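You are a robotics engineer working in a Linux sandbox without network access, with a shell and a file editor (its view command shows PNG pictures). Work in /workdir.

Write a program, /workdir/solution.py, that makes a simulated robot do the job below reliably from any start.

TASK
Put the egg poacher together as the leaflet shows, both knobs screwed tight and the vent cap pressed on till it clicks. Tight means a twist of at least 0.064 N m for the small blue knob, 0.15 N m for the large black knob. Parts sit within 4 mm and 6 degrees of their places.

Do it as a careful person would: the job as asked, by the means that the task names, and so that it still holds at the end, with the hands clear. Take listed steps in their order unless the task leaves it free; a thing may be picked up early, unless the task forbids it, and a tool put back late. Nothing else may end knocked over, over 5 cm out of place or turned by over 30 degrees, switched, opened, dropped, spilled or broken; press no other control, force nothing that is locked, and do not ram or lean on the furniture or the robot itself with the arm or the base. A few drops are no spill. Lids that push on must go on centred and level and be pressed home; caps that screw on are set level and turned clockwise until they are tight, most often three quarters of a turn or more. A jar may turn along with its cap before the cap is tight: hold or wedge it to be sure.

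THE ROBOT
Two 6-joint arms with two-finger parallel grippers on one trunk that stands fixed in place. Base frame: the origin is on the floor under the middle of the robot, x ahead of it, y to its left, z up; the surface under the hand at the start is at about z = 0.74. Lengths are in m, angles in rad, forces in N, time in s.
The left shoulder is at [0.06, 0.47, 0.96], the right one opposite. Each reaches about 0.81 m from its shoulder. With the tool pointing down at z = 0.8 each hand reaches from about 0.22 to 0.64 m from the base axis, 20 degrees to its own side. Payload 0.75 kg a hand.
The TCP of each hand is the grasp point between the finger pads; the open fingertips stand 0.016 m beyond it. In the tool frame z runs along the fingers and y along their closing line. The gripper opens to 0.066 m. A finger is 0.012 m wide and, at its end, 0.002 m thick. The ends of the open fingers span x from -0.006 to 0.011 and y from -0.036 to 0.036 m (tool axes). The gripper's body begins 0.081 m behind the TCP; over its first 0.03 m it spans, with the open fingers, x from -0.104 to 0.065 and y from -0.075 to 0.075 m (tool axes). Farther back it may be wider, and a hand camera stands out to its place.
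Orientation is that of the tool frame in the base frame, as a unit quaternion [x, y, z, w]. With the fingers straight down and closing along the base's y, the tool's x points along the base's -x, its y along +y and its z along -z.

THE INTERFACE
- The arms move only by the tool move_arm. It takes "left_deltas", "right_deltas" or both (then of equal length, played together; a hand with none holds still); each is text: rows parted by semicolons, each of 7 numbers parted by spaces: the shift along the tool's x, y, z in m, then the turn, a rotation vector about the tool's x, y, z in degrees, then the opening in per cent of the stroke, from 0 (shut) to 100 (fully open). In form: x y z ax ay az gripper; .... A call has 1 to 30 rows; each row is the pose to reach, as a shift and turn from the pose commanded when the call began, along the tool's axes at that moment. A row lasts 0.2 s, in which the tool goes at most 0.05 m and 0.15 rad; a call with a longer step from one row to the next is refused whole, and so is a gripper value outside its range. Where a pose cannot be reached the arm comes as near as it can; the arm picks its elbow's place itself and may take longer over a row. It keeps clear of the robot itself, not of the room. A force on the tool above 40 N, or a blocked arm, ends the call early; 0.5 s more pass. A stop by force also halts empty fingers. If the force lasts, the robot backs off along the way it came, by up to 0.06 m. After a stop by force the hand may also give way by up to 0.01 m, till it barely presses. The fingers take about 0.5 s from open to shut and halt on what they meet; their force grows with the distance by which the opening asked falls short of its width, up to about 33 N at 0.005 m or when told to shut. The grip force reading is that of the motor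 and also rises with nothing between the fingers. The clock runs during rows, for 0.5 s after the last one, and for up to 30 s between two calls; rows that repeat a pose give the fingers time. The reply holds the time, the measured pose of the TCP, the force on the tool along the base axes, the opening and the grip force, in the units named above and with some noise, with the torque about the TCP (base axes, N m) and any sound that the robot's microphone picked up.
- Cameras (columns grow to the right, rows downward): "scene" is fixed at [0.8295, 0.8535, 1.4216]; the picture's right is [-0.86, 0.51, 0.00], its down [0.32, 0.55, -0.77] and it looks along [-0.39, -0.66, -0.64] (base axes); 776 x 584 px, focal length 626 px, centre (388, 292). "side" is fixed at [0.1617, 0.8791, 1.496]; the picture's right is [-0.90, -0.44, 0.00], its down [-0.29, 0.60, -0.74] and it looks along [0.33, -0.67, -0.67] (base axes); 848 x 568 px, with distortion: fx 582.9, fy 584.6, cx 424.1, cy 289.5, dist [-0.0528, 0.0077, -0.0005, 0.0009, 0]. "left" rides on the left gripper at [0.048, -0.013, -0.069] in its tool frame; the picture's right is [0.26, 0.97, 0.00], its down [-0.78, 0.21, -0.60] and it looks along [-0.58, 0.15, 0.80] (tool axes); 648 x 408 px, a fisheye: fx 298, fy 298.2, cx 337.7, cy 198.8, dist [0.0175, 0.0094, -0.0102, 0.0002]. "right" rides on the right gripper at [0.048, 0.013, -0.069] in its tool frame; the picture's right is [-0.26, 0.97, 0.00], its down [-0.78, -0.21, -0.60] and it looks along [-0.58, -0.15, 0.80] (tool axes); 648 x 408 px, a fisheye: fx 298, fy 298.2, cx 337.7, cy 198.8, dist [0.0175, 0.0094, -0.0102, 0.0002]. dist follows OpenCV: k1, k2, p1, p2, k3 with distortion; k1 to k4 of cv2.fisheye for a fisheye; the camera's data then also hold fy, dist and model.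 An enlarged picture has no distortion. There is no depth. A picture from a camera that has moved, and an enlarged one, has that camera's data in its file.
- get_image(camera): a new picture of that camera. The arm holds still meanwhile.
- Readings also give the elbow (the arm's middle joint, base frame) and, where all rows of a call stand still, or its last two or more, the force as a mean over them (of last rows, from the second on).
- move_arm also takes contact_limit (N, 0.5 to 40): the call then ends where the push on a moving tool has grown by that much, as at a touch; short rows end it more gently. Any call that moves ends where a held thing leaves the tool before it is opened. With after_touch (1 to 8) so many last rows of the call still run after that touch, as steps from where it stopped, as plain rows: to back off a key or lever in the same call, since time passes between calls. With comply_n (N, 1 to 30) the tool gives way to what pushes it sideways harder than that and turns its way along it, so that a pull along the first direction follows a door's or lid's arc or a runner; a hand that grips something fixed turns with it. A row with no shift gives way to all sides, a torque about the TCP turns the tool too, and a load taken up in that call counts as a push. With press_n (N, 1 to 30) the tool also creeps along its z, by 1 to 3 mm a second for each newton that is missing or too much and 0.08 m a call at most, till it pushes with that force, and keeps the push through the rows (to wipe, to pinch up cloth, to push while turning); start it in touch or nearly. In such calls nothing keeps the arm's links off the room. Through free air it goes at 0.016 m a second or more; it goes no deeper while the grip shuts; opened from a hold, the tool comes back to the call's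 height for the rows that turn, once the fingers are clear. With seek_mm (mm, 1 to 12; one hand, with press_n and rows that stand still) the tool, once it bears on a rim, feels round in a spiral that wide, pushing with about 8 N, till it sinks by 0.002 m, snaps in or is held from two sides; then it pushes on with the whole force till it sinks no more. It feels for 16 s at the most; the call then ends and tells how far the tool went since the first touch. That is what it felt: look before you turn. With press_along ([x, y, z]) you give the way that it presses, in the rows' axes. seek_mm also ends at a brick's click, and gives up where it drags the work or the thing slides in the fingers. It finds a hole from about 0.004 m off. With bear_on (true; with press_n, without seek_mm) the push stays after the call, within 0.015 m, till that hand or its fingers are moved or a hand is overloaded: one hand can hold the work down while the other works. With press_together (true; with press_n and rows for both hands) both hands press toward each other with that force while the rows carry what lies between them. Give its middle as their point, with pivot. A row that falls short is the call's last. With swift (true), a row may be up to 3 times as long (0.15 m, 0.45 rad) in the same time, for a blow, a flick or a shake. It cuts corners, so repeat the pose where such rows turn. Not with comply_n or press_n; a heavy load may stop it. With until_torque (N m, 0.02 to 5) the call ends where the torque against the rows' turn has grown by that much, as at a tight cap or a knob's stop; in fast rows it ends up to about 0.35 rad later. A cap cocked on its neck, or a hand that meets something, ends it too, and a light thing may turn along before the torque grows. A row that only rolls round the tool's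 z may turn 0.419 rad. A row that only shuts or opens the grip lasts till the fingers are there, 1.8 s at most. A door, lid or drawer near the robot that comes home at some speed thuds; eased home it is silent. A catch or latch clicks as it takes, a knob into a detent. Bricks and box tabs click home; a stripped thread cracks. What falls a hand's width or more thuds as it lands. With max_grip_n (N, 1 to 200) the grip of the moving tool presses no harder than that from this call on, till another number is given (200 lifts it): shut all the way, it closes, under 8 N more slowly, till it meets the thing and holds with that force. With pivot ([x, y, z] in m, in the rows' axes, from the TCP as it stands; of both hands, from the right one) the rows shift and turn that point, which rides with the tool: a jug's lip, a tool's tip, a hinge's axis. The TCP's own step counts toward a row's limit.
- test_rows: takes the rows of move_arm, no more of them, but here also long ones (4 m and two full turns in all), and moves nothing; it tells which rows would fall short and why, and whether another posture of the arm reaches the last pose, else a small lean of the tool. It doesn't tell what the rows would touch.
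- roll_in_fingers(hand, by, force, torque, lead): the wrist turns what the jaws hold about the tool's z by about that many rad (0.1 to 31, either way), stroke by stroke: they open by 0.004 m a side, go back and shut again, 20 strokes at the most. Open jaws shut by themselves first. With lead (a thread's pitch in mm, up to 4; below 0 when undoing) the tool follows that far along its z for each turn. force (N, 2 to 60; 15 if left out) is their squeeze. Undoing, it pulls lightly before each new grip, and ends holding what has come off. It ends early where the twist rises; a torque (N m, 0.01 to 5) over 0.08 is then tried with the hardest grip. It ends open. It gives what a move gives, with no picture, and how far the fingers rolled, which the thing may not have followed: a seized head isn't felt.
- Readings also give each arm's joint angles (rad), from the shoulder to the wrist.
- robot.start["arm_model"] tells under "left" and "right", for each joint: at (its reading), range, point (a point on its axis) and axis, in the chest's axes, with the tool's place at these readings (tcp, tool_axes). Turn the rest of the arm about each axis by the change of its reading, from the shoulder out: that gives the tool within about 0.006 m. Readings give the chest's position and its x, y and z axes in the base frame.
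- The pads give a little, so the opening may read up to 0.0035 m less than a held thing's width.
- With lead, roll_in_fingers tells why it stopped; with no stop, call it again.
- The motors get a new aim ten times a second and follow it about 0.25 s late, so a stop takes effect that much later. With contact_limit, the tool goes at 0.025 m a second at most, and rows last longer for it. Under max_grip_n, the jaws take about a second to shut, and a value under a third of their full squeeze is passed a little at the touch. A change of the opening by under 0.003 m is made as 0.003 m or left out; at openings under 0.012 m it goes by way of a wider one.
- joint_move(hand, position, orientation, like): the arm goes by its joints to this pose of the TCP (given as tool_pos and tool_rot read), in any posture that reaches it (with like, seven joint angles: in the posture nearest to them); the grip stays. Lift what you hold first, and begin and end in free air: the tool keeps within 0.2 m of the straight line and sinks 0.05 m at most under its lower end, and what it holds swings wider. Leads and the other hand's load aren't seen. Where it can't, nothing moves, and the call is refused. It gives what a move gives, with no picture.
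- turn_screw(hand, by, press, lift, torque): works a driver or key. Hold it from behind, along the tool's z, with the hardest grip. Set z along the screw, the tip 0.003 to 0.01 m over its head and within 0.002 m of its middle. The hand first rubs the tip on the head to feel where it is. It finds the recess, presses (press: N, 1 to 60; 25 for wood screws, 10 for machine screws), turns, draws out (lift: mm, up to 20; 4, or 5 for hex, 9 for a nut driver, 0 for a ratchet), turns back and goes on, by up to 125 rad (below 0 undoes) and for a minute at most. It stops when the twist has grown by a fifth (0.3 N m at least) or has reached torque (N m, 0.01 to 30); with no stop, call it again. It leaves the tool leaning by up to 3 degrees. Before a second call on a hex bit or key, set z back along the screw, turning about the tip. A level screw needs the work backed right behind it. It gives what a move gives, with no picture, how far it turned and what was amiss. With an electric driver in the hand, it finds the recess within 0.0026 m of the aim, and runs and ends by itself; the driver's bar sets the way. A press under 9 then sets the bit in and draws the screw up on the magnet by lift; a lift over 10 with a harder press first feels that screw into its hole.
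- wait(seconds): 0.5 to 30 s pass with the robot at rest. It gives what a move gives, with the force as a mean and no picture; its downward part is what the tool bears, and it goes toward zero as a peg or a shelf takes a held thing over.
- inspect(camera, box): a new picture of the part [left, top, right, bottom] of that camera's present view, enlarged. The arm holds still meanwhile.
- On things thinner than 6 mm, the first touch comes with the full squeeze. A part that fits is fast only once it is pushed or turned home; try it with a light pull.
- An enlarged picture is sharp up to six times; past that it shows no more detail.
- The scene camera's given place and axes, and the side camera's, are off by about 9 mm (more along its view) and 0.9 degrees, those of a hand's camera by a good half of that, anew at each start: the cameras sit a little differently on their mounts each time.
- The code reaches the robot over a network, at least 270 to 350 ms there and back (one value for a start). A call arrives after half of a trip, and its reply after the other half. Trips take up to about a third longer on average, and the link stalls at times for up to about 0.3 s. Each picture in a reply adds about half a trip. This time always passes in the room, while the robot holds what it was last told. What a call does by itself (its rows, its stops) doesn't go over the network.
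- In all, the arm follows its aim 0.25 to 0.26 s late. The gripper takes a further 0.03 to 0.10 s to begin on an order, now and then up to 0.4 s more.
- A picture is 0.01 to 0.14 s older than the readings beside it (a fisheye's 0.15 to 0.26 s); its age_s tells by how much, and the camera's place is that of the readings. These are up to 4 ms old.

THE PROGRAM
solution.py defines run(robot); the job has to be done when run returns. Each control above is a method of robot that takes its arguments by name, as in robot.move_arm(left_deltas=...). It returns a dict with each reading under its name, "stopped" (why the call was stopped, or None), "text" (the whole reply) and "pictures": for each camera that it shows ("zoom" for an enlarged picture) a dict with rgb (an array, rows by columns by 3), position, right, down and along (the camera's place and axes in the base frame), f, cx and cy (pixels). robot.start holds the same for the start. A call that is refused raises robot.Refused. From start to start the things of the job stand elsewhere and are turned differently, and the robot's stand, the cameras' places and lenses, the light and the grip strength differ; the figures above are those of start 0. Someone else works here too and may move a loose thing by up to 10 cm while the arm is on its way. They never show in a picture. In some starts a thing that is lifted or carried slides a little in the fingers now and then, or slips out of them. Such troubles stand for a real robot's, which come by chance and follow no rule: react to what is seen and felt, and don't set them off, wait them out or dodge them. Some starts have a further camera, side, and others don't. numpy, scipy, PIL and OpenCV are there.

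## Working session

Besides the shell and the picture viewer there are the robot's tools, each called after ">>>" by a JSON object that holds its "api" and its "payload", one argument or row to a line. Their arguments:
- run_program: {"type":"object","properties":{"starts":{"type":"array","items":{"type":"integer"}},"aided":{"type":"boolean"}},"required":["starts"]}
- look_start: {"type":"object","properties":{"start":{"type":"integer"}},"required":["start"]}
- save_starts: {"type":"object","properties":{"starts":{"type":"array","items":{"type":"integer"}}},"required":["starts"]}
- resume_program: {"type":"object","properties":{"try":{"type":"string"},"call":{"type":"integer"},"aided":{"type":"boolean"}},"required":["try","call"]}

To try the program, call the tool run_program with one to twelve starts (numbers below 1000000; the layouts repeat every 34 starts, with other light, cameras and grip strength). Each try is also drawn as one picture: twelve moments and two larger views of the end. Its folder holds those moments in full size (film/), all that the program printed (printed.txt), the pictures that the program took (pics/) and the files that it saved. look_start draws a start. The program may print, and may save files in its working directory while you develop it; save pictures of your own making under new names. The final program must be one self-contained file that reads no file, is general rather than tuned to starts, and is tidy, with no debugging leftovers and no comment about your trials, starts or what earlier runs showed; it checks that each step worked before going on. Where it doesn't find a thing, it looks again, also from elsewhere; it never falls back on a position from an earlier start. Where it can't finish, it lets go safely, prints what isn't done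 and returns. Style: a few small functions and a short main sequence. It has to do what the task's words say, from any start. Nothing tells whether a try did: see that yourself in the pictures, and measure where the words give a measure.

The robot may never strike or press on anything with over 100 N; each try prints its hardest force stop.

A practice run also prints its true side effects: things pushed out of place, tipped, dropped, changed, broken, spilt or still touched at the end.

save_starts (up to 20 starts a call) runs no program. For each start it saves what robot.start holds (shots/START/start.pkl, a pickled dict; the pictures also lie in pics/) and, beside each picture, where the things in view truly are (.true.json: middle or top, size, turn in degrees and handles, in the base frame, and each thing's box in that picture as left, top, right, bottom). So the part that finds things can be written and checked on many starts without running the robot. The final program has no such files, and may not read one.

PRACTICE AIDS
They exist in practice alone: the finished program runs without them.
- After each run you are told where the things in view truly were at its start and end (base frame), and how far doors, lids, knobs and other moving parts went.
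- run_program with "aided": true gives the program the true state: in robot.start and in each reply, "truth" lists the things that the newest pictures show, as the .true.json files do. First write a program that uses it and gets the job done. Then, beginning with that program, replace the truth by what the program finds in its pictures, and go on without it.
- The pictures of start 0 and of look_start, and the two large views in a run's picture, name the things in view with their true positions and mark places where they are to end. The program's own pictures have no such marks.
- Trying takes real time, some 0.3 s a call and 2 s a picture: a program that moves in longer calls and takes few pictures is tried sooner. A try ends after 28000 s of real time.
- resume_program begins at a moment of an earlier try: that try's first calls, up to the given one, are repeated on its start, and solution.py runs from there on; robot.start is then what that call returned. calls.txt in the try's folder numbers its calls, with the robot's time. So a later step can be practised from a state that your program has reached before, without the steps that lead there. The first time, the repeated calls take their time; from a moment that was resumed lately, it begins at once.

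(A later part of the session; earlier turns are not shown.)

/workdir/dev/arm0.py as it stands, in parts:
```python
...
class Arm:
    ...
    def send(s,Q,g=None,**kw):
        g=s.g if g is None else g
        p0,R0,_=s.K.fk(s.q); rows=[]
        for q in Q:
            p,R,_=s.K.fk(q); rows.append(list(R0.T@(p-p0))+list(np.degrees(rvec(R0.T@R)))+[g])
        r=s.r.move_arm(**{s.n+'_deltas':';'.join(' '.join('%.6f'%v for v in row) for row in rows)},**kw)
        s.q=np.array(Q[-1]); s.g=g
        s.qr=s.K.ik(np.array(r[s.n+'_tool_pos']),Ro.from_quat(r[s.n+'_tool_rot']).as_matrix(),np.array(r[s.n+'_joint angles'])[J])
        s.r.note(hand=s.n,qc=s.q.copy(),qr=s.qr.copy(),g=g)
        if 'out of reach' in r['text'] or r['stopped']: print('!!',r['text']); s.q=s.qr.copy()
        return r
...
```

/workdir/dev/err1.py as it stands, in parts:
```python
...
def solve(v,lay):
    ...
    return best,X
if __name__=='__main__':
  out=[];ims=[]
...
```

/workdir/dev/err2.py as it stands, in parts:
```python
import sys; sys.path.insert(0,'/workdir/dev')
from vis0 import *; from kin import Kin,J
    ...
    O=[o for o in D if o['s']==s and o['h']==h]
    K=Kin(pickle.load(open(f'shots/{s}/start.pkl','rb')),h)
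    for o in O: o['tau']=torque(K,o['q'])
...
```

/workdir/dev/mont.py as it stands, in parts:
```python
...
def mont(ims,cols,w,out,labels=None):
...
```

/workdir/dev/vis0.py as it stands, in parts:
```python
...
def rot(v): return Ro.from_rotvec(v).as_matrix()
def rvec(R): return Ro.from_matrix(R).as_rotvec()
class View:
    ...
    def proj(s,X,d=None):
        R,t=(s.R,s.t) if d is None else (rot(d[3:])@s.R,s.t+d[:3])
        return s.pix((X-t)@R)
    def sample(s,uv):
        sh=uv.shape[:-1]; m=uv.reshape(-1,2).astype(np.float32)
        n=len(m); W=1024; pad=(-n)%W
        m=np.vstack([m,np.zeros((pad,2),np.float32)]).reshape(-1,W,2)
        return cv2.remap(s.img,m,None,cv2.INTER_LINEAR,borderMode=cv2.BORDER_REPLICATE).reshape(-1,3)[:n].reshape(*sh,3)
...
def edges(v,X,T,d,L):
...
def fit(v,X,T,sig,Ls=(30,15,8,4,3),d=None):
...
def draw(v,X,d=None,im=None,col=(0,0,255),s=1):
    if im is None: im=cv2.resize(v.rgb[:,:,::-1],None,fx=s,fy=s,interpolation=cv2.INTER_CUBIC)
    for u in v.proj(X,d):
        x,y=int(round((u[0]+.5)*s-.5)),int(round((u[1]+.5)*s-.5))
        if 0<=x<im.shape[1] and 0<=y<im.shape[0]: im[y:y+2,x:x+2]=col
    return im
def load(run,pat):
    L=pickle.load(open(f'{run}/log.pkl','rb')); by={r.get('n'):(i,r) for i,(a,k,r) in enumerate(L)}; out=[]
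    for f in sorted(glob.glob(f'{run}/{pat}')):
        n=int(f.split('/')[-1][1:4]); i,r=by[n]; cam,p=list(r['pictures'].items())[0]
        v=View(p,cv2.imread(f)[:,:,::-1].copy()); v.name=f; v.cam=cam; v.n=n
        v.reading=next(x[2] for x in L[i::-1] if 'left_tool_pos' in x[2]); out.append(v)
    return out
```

View /tmp/a.png

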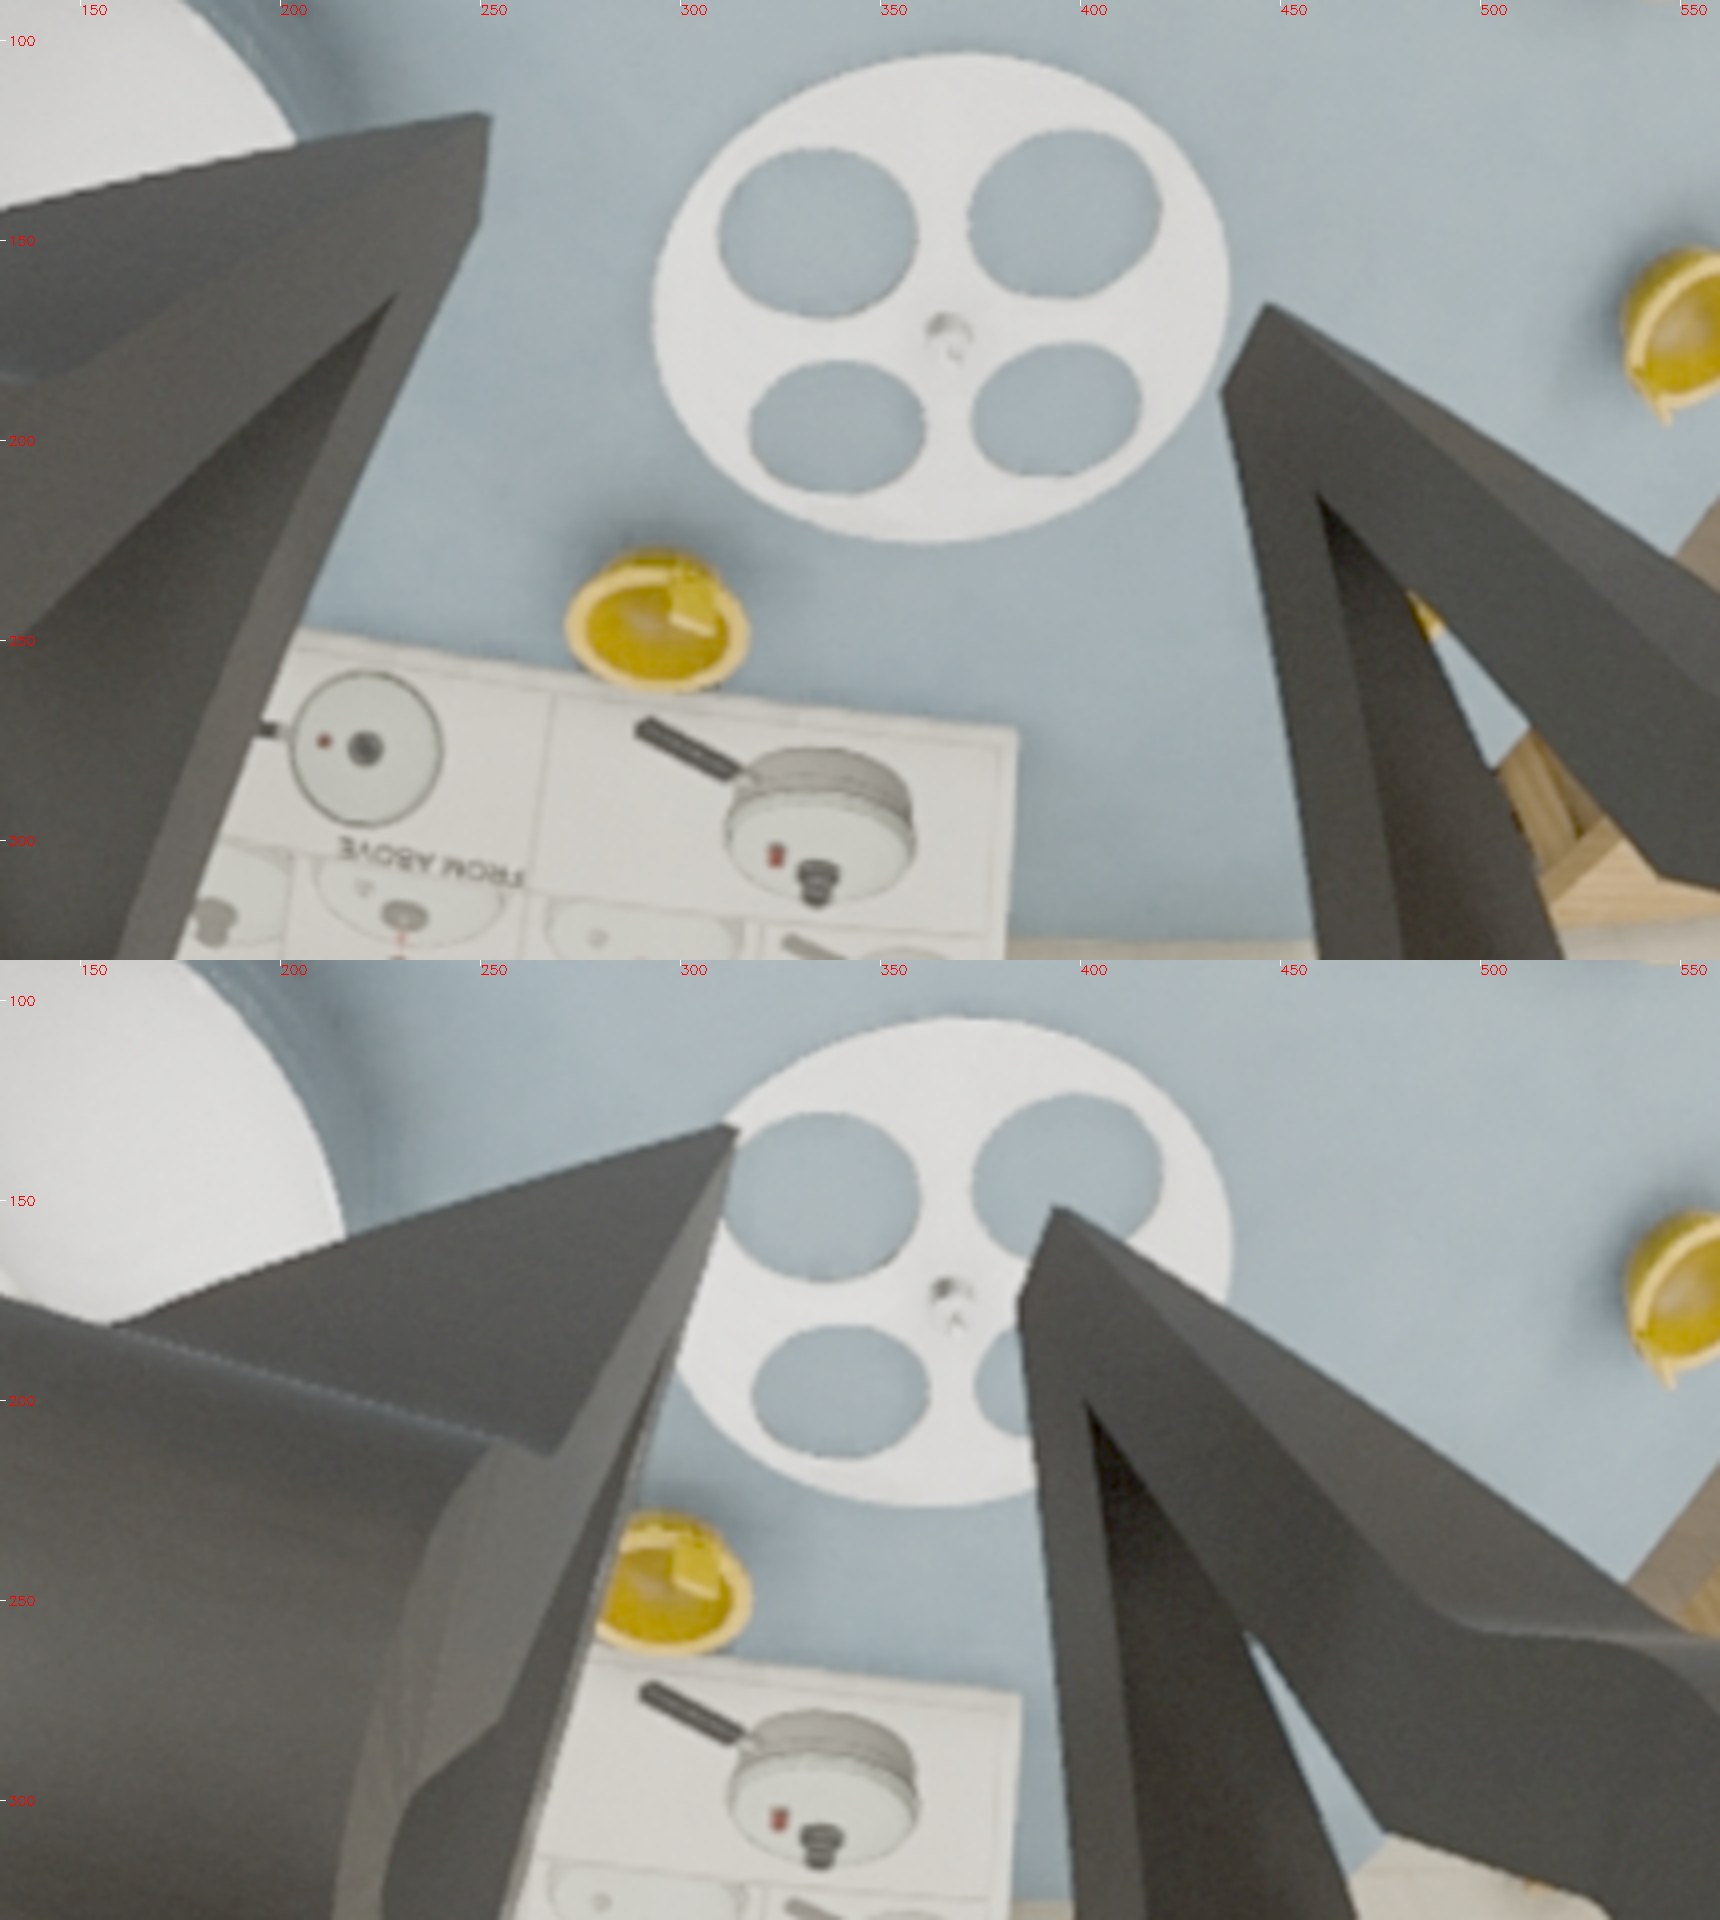

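```bash
cd /workdir; cat > dev/fing1.py <<'E'
import sys; sys.path.insert(0,'/workdir/dev')
from vis0 import *; from mont import mont
np.set_printoptions(precision=2,suppress=True,linewidth=200)
def totool(v,r,h):
    p=np.array(r[h+'_tool_pos']); R=Ro.from_quat(r[h+'_tool_rot']).as_matrix()
    v.t=R.T@(v.t-p); v.R=R.T@v.R; v.op=r[h+'_opening']; v.h=h; v.dark=-1; return v
V=[]
for s in range(34):
    S=pickle.load(open(f'shots/{s}/start.pkl','rb'))
    for h in ('left','right'): v=totool(View(S['pictures'][h]),S,h); v.key=(s,h); V.append(v)
for h in ('left','right'):
    W=[v for v in V if v.h==h]; t=np.array([v.t for v in W]); r=np.array([rvec(v.R) for v in W])
    print(h,t.mean(0)*1000,t.std(0)*1000,np.round(r.mean(0),4).tolist(),r.std(0)*1000, [np.round(np.array([(v.f[0],*v.c) for v in W]).std(0),1)])
    NOM={**globals().get('NOM',{}),h:(t.mean(0),rot(r.mean(0)))}
for v in load('runs/005_start0','i*.png'):
    if v.n in (5,7,87,89): totool(v,v.reading,v.cam); v.key=(0,v.cam); V.append(v)
for v in V: v.t,v.R=NOM[v.h]
def seg(a,b,n,f0=0.,f1=1.):
    a,b=np.array(a),np.array(b); return a+np.linspace(f0,f1,n)[:,None]*(b-a),np.tile((b-a)/np.linalg.norm(b-a),(n,1))
def model(g,op):
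    xa,xb,zt,kf,kn,m,th,y0=g; L=0.03; S=[]
    for s in (-1,1):
        h=op/2+y0
        S+=[seg((xa,s*h,zt),(xb,s*h,zt),8,.2,.8),seg((xa,s*h,zt),(xa-kf,s*h,zt-L),14,.08),seg((xb,s*(h+th),zt),(xb+kn,s*(h+th+m),zt-L),14,.08)]
    return np.vstack([s[0] for s in S]),np.vstack([s[1] for s in S])
g=np.array([-.006,.006,.016,.006,.006,.010,.0015,0])
def sc(v,X,T,d,w=3):
    u=v.proj(X,d); t=v.proj(X+1e-4*T,d)-u; t/=np.linalg.norm(t,axis=1)[:,None]; n=np.stack([-t[:,1],t[:,0]],1)
    return np.minimum(np.abs(v.sample(u+w*n)-v.sample(u-w*n)).sum(1),90).mean()
if __name__=='__main__':
    sig=np.array([.004]*3+[.006]*3); keys=sorted({v.key for v in V}); D={k:np.zeros(6) for k in keys}
    for rnd,Ls in enumerate([(25,20,12,8),(20,10,6),(10,5,3),(4,3),(3,2),(2,)]):
        for v in V[:68]:
            X,T=model(g,v.op); cs=[fit(v,X,T,sig,Ls,D[v.key])]+([fit(v,X,T,sig,(25,20,12,8,4),np.r_[np.random.randn(3)*.003,0,0,0]) for _ in range(3)] if rnd in(1,2) else [])
            D[v.key]=max(cs,key=lambda c:sc(v,X,T,c[0]))[0]
        E=[edges(v,*model(g,v.op),D[v.key],Ls[-1]+2) for v in V]
        for it in range(6):
            n=len(g)+6*len(keys); H=np.diag(np.r_[1/np.array([.002]*3+[.01]*3+[.002,.001])**2,np.tile(1/sig**2,len(keys))]); b=np.r_[np.zeros(len(g)),np.concatenate([D[k]/sig**2 for k in keys])]; allr=[]
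            for v,(e,nn,ok) in zip(V,E):
                f=lambda g,d:((v.proj(model(g,v.op)[0],d)-e)*nn).sum(1)[ok]
                d=D[v.key]; r=f(g,d); Jm=np.stack([(f(g+1e-6*x,d)-r)/1e-6 for x in np.eye(len(g))]+[(f(g,d+1e-6*x)-r)/1e-6 for x in np.eye(6)],1)
                s=max(.5,Ls[-1]/4); w=1/(1+(r/s)**2)/s**2/4; i=np.r_[np.arange(len(g)),len(g)+6*keys.index(v.key)+np.arange(6)]
                H[np.ix_(i,i)]+=Jm.T@(w[:,None]*Jm); b[i]+=Jm.T@(w*r); allr.append(np.median(np.abs(r)))
            x=np.linalg.solve(H,b); g=g-x[:len(g)]
            for j,k in enumerate(keys): D[k]=D[k]-x[len(g)+6*j:len(g)+6*j+6]
        A=np.array(list(D.values())); print('g',g*1000,'res',np.median(allr),np.max(allr),'mean',A.mean(0)*1000,'sd',A.std(0)*1000)
    print('sd g',np.sqrt(np.diag(np.linalg.inv(H)))[:len(g)]*1000)
    for s in (0,8,13,24,2): print(s,D[(s,'left')][:3]*1000,np.degrees(D[(s,'left')][3:]))
    print(np.abs(A).max(0)*1000)
    mont([draw(v,model(g,v.op)[0],D[v.key]) for v in V[-6:]],3,648,'/tmp/a.png')
E
time python3 dev/fing1.py
```

```text
left [ 47.55 -12.63 -69.11] [1.11 0.77 1.43] [-0.5437, -0.418, 1.2643] [1.35 1.39 1.22] [array([0., 0., 0.])]
right [ 47.77  12.71 -69.12] [0.57 0.5  0.37] [-0.4481, -0.5824, 1.7593] [1.42 1.48 1.26] [array([0., 0., 0.])]
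g [-2.56  7.87 15.77  5.68  6.49 11.38 -0.08 -0.38] res 0.4306815479551617 3.051992246440133 mean [-0.   -0.23  0.   -0.26  0.    0.28] sd [2.79 2.46 4.44 2.01 0.62 2.44]
g [-1.24  9.41 15.59  5.64  6.3  12.14 -1.36 -0.23] res 0.33186533443727756 2.7907376974614477 mean [-0.   -0.25 -0.    0.06 -0.   -0.2 ] sd [3.36 3.03 4.63 3.14 0.85 3.22]
g [-1.9   8.68 16.89  5.91  6.42 11.96 -1.01  0.27] res 0.23752355458241292 1.1005892910610393 mean [ 0.   -0.23 -0.   -0.24 -0.01 -0.13] sd [3.65 3.17 5.04 5.   1.65 4.47]
g [-2.03  8.55 17.1   5.93  6.38 12.03 -0.88  0.35] res 0.22812091902834375 0.9956731991100225 mean [-0.   -0.23  0.   -0.25 -0.01 -0.08] sd [3.66 3.17 5.05 4.86 1.65 4.4 ]
g [-2.05  8.53 17.19  6.03  6.44 11.82 -0.91  0.38] res 0.17849407506716666 0.896028592075728 mean [-0.   -0.23  0.   -0.26 -0.01 -0.12] sd [3.63 3.16 5.08 5.46 2.5  4.76]
g [-2.07  8.5  17.24  6.05  6.43 11.85 -0.89  0.4 ] res 0.1778637063375466 0.9159320620236695 mean [-0.   -0.24  0.   -0.31 -0.01 -0.13] sd [3.64 3.16 5.08 5.41 2.47 4.76]
sd g [0.48 0.48 0.52 0.08 0.13 0.38 0.31 0.09]
0 [-1.23 -3.13 -1.07] [ 0.27  0.16 -0.04]
8 [-0.37 -1.46 -4.82] [ 0.01 -0.1   0.17]
13 [ 2.82  1.49 -4.85] [ 0.12  0.15 -0.06]
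24 [2.35 0.36 7.23] [ 0.07 -0.03  0.04]
2 [ 5.6  -3.24 -2.96] [ 0.44  0.15 -0.4 ]
[ 9.66  7.15 11.59 13.45  5.73 14.21]
real	0m20.733s
user	0m19.789s
sys	0m0.630s
```

```bash
cd /workdir
cat > /tmp/a.py <<'E'
import pickle,numpy as np
np.set_printoptions(precision=0,suppress=True,linewidth=200)
for s in (8,13,24,2):
    L=pickle.load(open(f'runs/006_start{s}/log.pkl','rb'))
    N=[(k,L[i-1][2]) for i,(a,k,r) in enumerate(L) if a=='note' and k['hand']=='left']
    M=N[-33:-1]; lag=np.array([k['qc']-k['qr'] for k,r in M])*1000
    up=lag[[5,6,7,29,30,31]].mean(0); dn=lag[19:24].mean(0)
    print(s,'d=%.2f'%np.hypot(M[0][1]['left_tool_pos'][0]-.06,M[0][1]['left_tool_pos'][1]-.47),'up',up,'down',dn,'width',up-dn)
for s in (8,13):
  L=pickle.load(open(f'runs/006_start{s}/log.pkl','rb'))
  for h in ('left','right'):
    N=[(k,L[i-1][2]) for i,(a,k,r) in enumerate(L) if a=='note' and k['hand']==h]
    if h=='left': N=N[:-33]
    for (k0,r0),(k,r) in zip(N,N[1:]):
        print(s,h,'d=%.2f'%np.hypot(r[h+'_tool_pos'][0]-.06,abs(r[h+'_tool_pos'][1]-(.47 if h=='left' else -.47))),'moved',(k['qr']-k0['qr'])*1000,'lead',(k['qc']-k['qr'])*1000)
E
python3 /tmp/a.py
```

```text
8 d=0.56 up [ 7. -6. -1. 24.  8. -4.] down [ -2. -60.  -8.  17.  -4.  -8.] width [ 8. 54.  7.  7. 12.  4.]
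13 d=0.37 up [  3.  14.   4. -16.   5.  16.] down [  0. -25.  -9. -25.  -4.  13.] width [ 3. 38. 13.  9.  9.  2.]
24 d=0.41 up [  6.  -5.   1.  27.   6. -13.] down [ -0. -45. -10.  22.  -2. -15.] width [ 6. 40. 12.  5.  8.  3.]
2 d=0.53 up [ 1. 12.  8.  4.  2.  2.] down [ -3. -28.  -6.   1.  -8.  -4.] width [ 4. 40. 14.  3. 10.  6.]
8 left d=0.42 moved [1150.  675. -523.  -18. -145. 1160.] lead [-2.  1. -7. 18. -9. -8.]
8 left d=0.45 moved [ -66.  206.   -4.   -1. -212. -764.] lead [-1. -3.  6. 18. -6. -6.]
8 left d=0.46 moved [  -32.    56.   -87.    -0.    35. -1424.] lead [ -2.  -1. -12.  18.   4. -11.]
8 left d=0.46 moved [ 104.  -15.  -26.    0.   78. 3240.] lead [  1. -36. -10.  20.   1.  -3.]
8 left d=0.47 moved [  -63.    83.    42.     1.  -168. -1106.] lead [-0. -0.  5. 18. -6. -9.]
8 left d=0.38 moved [ -561.  -291.   354.     0.   -45. -1432.] lead [ -4. -24.  -2.  17.   6. -13.]
8 left d=0.53 moved [1276.  436. -799.    2.  361. 1791.] lead [  5. -11. -23.  17.  16.   3.]
8 left d=0.56 moved [ -49.  212. -168.    1.  -36.  -47.] lead [  1. -16.  -9.  16.  -1.  -3.]
8 right d=0.44 moved [1067.  714. -686.   -7.  -49. 1068.] lead [ 3. 12. -8. -8. -7.  5.]
8 right d=0.47 moved [ -67.  188.    3.   -5. -199. -760.] lead [-1. 11.  3. -4. -8. -4.]
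8 right d=0.51 moved [  -37.   109.  -183.    -2.    76. -1435.] lead [-5.  8. -3. -3. -2. -6.]
8 right d=0.50 moved [ 110.   -2.   17.    3.    7. 3244.] lead [  4. -26.   8.  -4.  -1.  10.]
8 right d=0.50 moved [  -55.    28.    30.     0.   -90. -1448.] lead [-1. 10.  6. -6. -3.  2.]
8 right d=0.37 moved [  50. -590. 1011. -264. -904.  296.] lead [  1. -16.   6.  -7.  -7.   3.]
13 left d=0.46 moved [1167.  790. -739.  -13.  -74. 1171.] lead [ 7. 13. -7. -6. -4.  9.]
13 left d=0.49 moved [ -52.  184.   -1.    1. -197. -749.] lead [-2. 16. -4. -8.  3. -1.]
13 left d=0.51 moved [  -33.    74.  -120.     2.    60. -1432.] lead [ -1.   7.  -2. -11.  -4.   4.]
13 left d=0.50 moved [  93.   -0.  -39.   -0.   76. 3231.] lead [  4. -32.   1.  -9.  -5.  12.]
13 left d=0.51 moved [  -56.    60.    59.     2.  -169. -1097.] lead [  1.   9.  10. -11.  -4.   3.]
13 left d=0.37 moved [ -311.  -435.   635.     5.  -163. -1187.] lead [ -2. -26.   7. -17.  -3.   3.]
13 right d=0.47 moved [1053.  791. -808.   -4.   -7. 1056.] lead [  7.   2.  -1. -13.  -5.   9.]
13 right d=0.49 moved [ -60.  180.    2.   -0. -189. -762.] lead [ -1.   6.   2. -13.  -4.   6.]
13 right d=0.53 moved [  -37.   121.  -207.     2.    91. -1426.] lead [ -2.   1.  -1. -15.  -2.  -2.]
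13 right d=0.52 moved [ 106.   -3.   29.    0.    3. 3241.] lead [  5. -36.   8. -14.  -3.  11.]
13 right d=0.52 moved [  -50.    24.    27.     1.   -81. -1446.] lead [ -3.   3.   7. -15.  -9.   4.]
13 right d=0.39 moved [  33. -615. 1072. -146. -957.  165.] lead [  1. -16.   2. -55.  -4.  45.]
```

```bash
cd /workdir; ls; ls dev runs; wc -l dev/*.py; cat dev/kin.py dev/rec.py dev/arm0.py
```

```text
dev
pics
runs
shots
solution.py
start0
dev:
__pycache__
arm0.py
err1.pkl
err1.py
err2.py
fing1.py
geo1.py
geo2.py
kin.py
layouts.py
mont.py
rec.py
vis0.py

runs:
003_start8
004_start0
005_start0
006_start13
006_start2
006_start24
006_start8
   31 dev/arm0.py
   36 dev/err1.py
   32 dev/err2.py
   50 dev/fing1.py
   29 dev/geo1.py
   62 dev/geo2.py
   25 dev/kin.py
   14 dev/layouts.py
   16 dev/mont.py
   18 dev/rec.py
   70 dev/vis0.py
  383 total
import numpy as np
from scipy.spatial.transform import Rotation as Ro
J=[0,1,3,4,5,6]
def rot(v): return Ro.from_rotvec(v).as_matrix()
def rvec(R): return Ro.from_matrix(R).as_rotvec()
class Kin:
    def __init__(s,start,hand):
        m=start['arm_model'][hand]
        s.at=np.array(m['at'])[J]; s.pt=np.array(m['point'])[J]+[0,0,0.96]; a=np.array(m['axis'])[J]; s.ax=a/np.linalg.norm(a,axis=1)[:,None]
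        s.rng=np.array(m['range'])[J]; s.p0=np.array(m['tcp'])+[0,0,0.96]; s.R0=Ro.from_matrix(np.array(m['tool_axes']).T).as_matrix()
    def fk(s,q):
        R=np.eye(3); t=np.zeros(3); A=[];P=[]
        for k in range(6):
            A.append(R@s.ax[k]); P.append(R@s.pt[k]+t)
            Q=rot(s.ax[k]*(q[k]-s.at[k])); t=R@(s.pt[k]-Q@s.pt[k])+t; R=R@Q
        p=R@s.p0+t; A=np.array(A); P=np.array(P)
        s.A,s.P=A,P
        return p,R@s.R0,np.vstack([np.cross(A,p-P).T,A.T])
    def ik(s,p,R,q):
        q=np.array(q,float)
        for _ in range(40):
            p1,R1,Jm=s.fk(q); e=np.r_[p-p1,rvec(R@R1.T)]
            if np.abs(e).max()<1e-7: break
            d=np.linalg.solve(Jm.T@Jm+1e-8*np.eye(6),Jm.T@e); q+=d*min(1,0.3/np.abs(d).max())
        return q
"""Recording wrapper for practice runs."""
import pickle, time, numpy as np
class Rec:
    def __init__(s, robot):
        s._r=robot; s.start=robot.start; s.Refused=robot.Refused; s.log=[('start',{},s._strip(robot.start))]; s.n=0
    def _strip(s,r):
        r=dict(r)
        if r.get('pictures'): r['pictures']={k:{a:b for a,b in v.items() if a!='rgb'} for k,v in r['pictures'].items()}
        return r
    def __getattr__(s,name):
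        f=getattr(s._r,name)
        def g(**kw):
            t=time.time(); r=f(**kw); s.n+=1
            rr=s._strip(r); rr['real']=time.time()-t; rr['n']=s.n
            s.log.append((name,kw,rr)); return r
        return g
    def note(s,**kw): s.log.append(('note',kw,{}))
    def save(s): pickle.dump(s.log,open('log.pkl','wb'))
from kin import *
DOWN=np.diag([-1.,1,-1])
def rz(a): return Ro.from_euler('z',a,degrees=True).as_matrix()
class Arm:
    def __init__(s,robot,name):
        s.r=robot; s.n=name; s.K=Kin(robot.start,name); s.q=s.K.at.copy(); s.g=100; s.qr=s.q.copy()
    def send(s,Q,g=None,**kw):
        g=s.g if g is None else g
        p0,R0,_=s.K.fk(s.q); rows=[]
        for q in Q:
            p,R,_=s.K.fk(q); rows.append(list(R0.T@(p-p0))+list(np.degrees(rvec(R0.T@R)))+[g])
        r=s.r.move_arm(**{s.n+'_deltas':';'.join(' '.join('%.6f'%v for v in row) for row in rows)},**kw)
        s.q=np.array(Q[-1]); s.g=g
        s.qr=s.K.ik(np.array(r[s.n+'_tool_pos']),Ro.from_quat(r[s.n+'_tool_rot']).as_matrix(),np.array(r[s.n+'_joint angles'])[J])
        s.r.note(hand=s.n,qc=s.q.copy(),qr=s.qr.copy(),g=g)
        if 'out of reach' in r['text'] or r['stopped']: print('!!',r['text']); s.q=s.qr.copy()
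        return r
    def plan(s,p,R):
        q=s.K.ik(np.array(p),R,s.q); q[5]=(q[5]+np.pi)%(2*np.pi)-np.pi
        p1,R1,_=s.K.fk(q)
        if np.linalg.norm(p1-p)>1e-4 or (q<s.K.rng[:,0]+0.06).any() or (q>s.K.rng[:,1]-0.06).any() or q[2]<0.3: return None
        return q
    def go(s,p,R,g=None,hold=0):
        q=s.plan(p,R)
        if q is None: print('unreachable',p); return None
        p0,R0,_=s.K.fk(s.q)
        n=int(max(1,np.ceil(np.linalg.norm(p-p0)/0.035),np.ceil(np.abs(q-s.q).max()/0.12)))
        Q=[s.q+(q-s.q)*k/n for k in range(1,n+1)]+[q]*hold
        while Q:
            r=s.send(Q[:30],g); Q=Q[30:]
        return r
```

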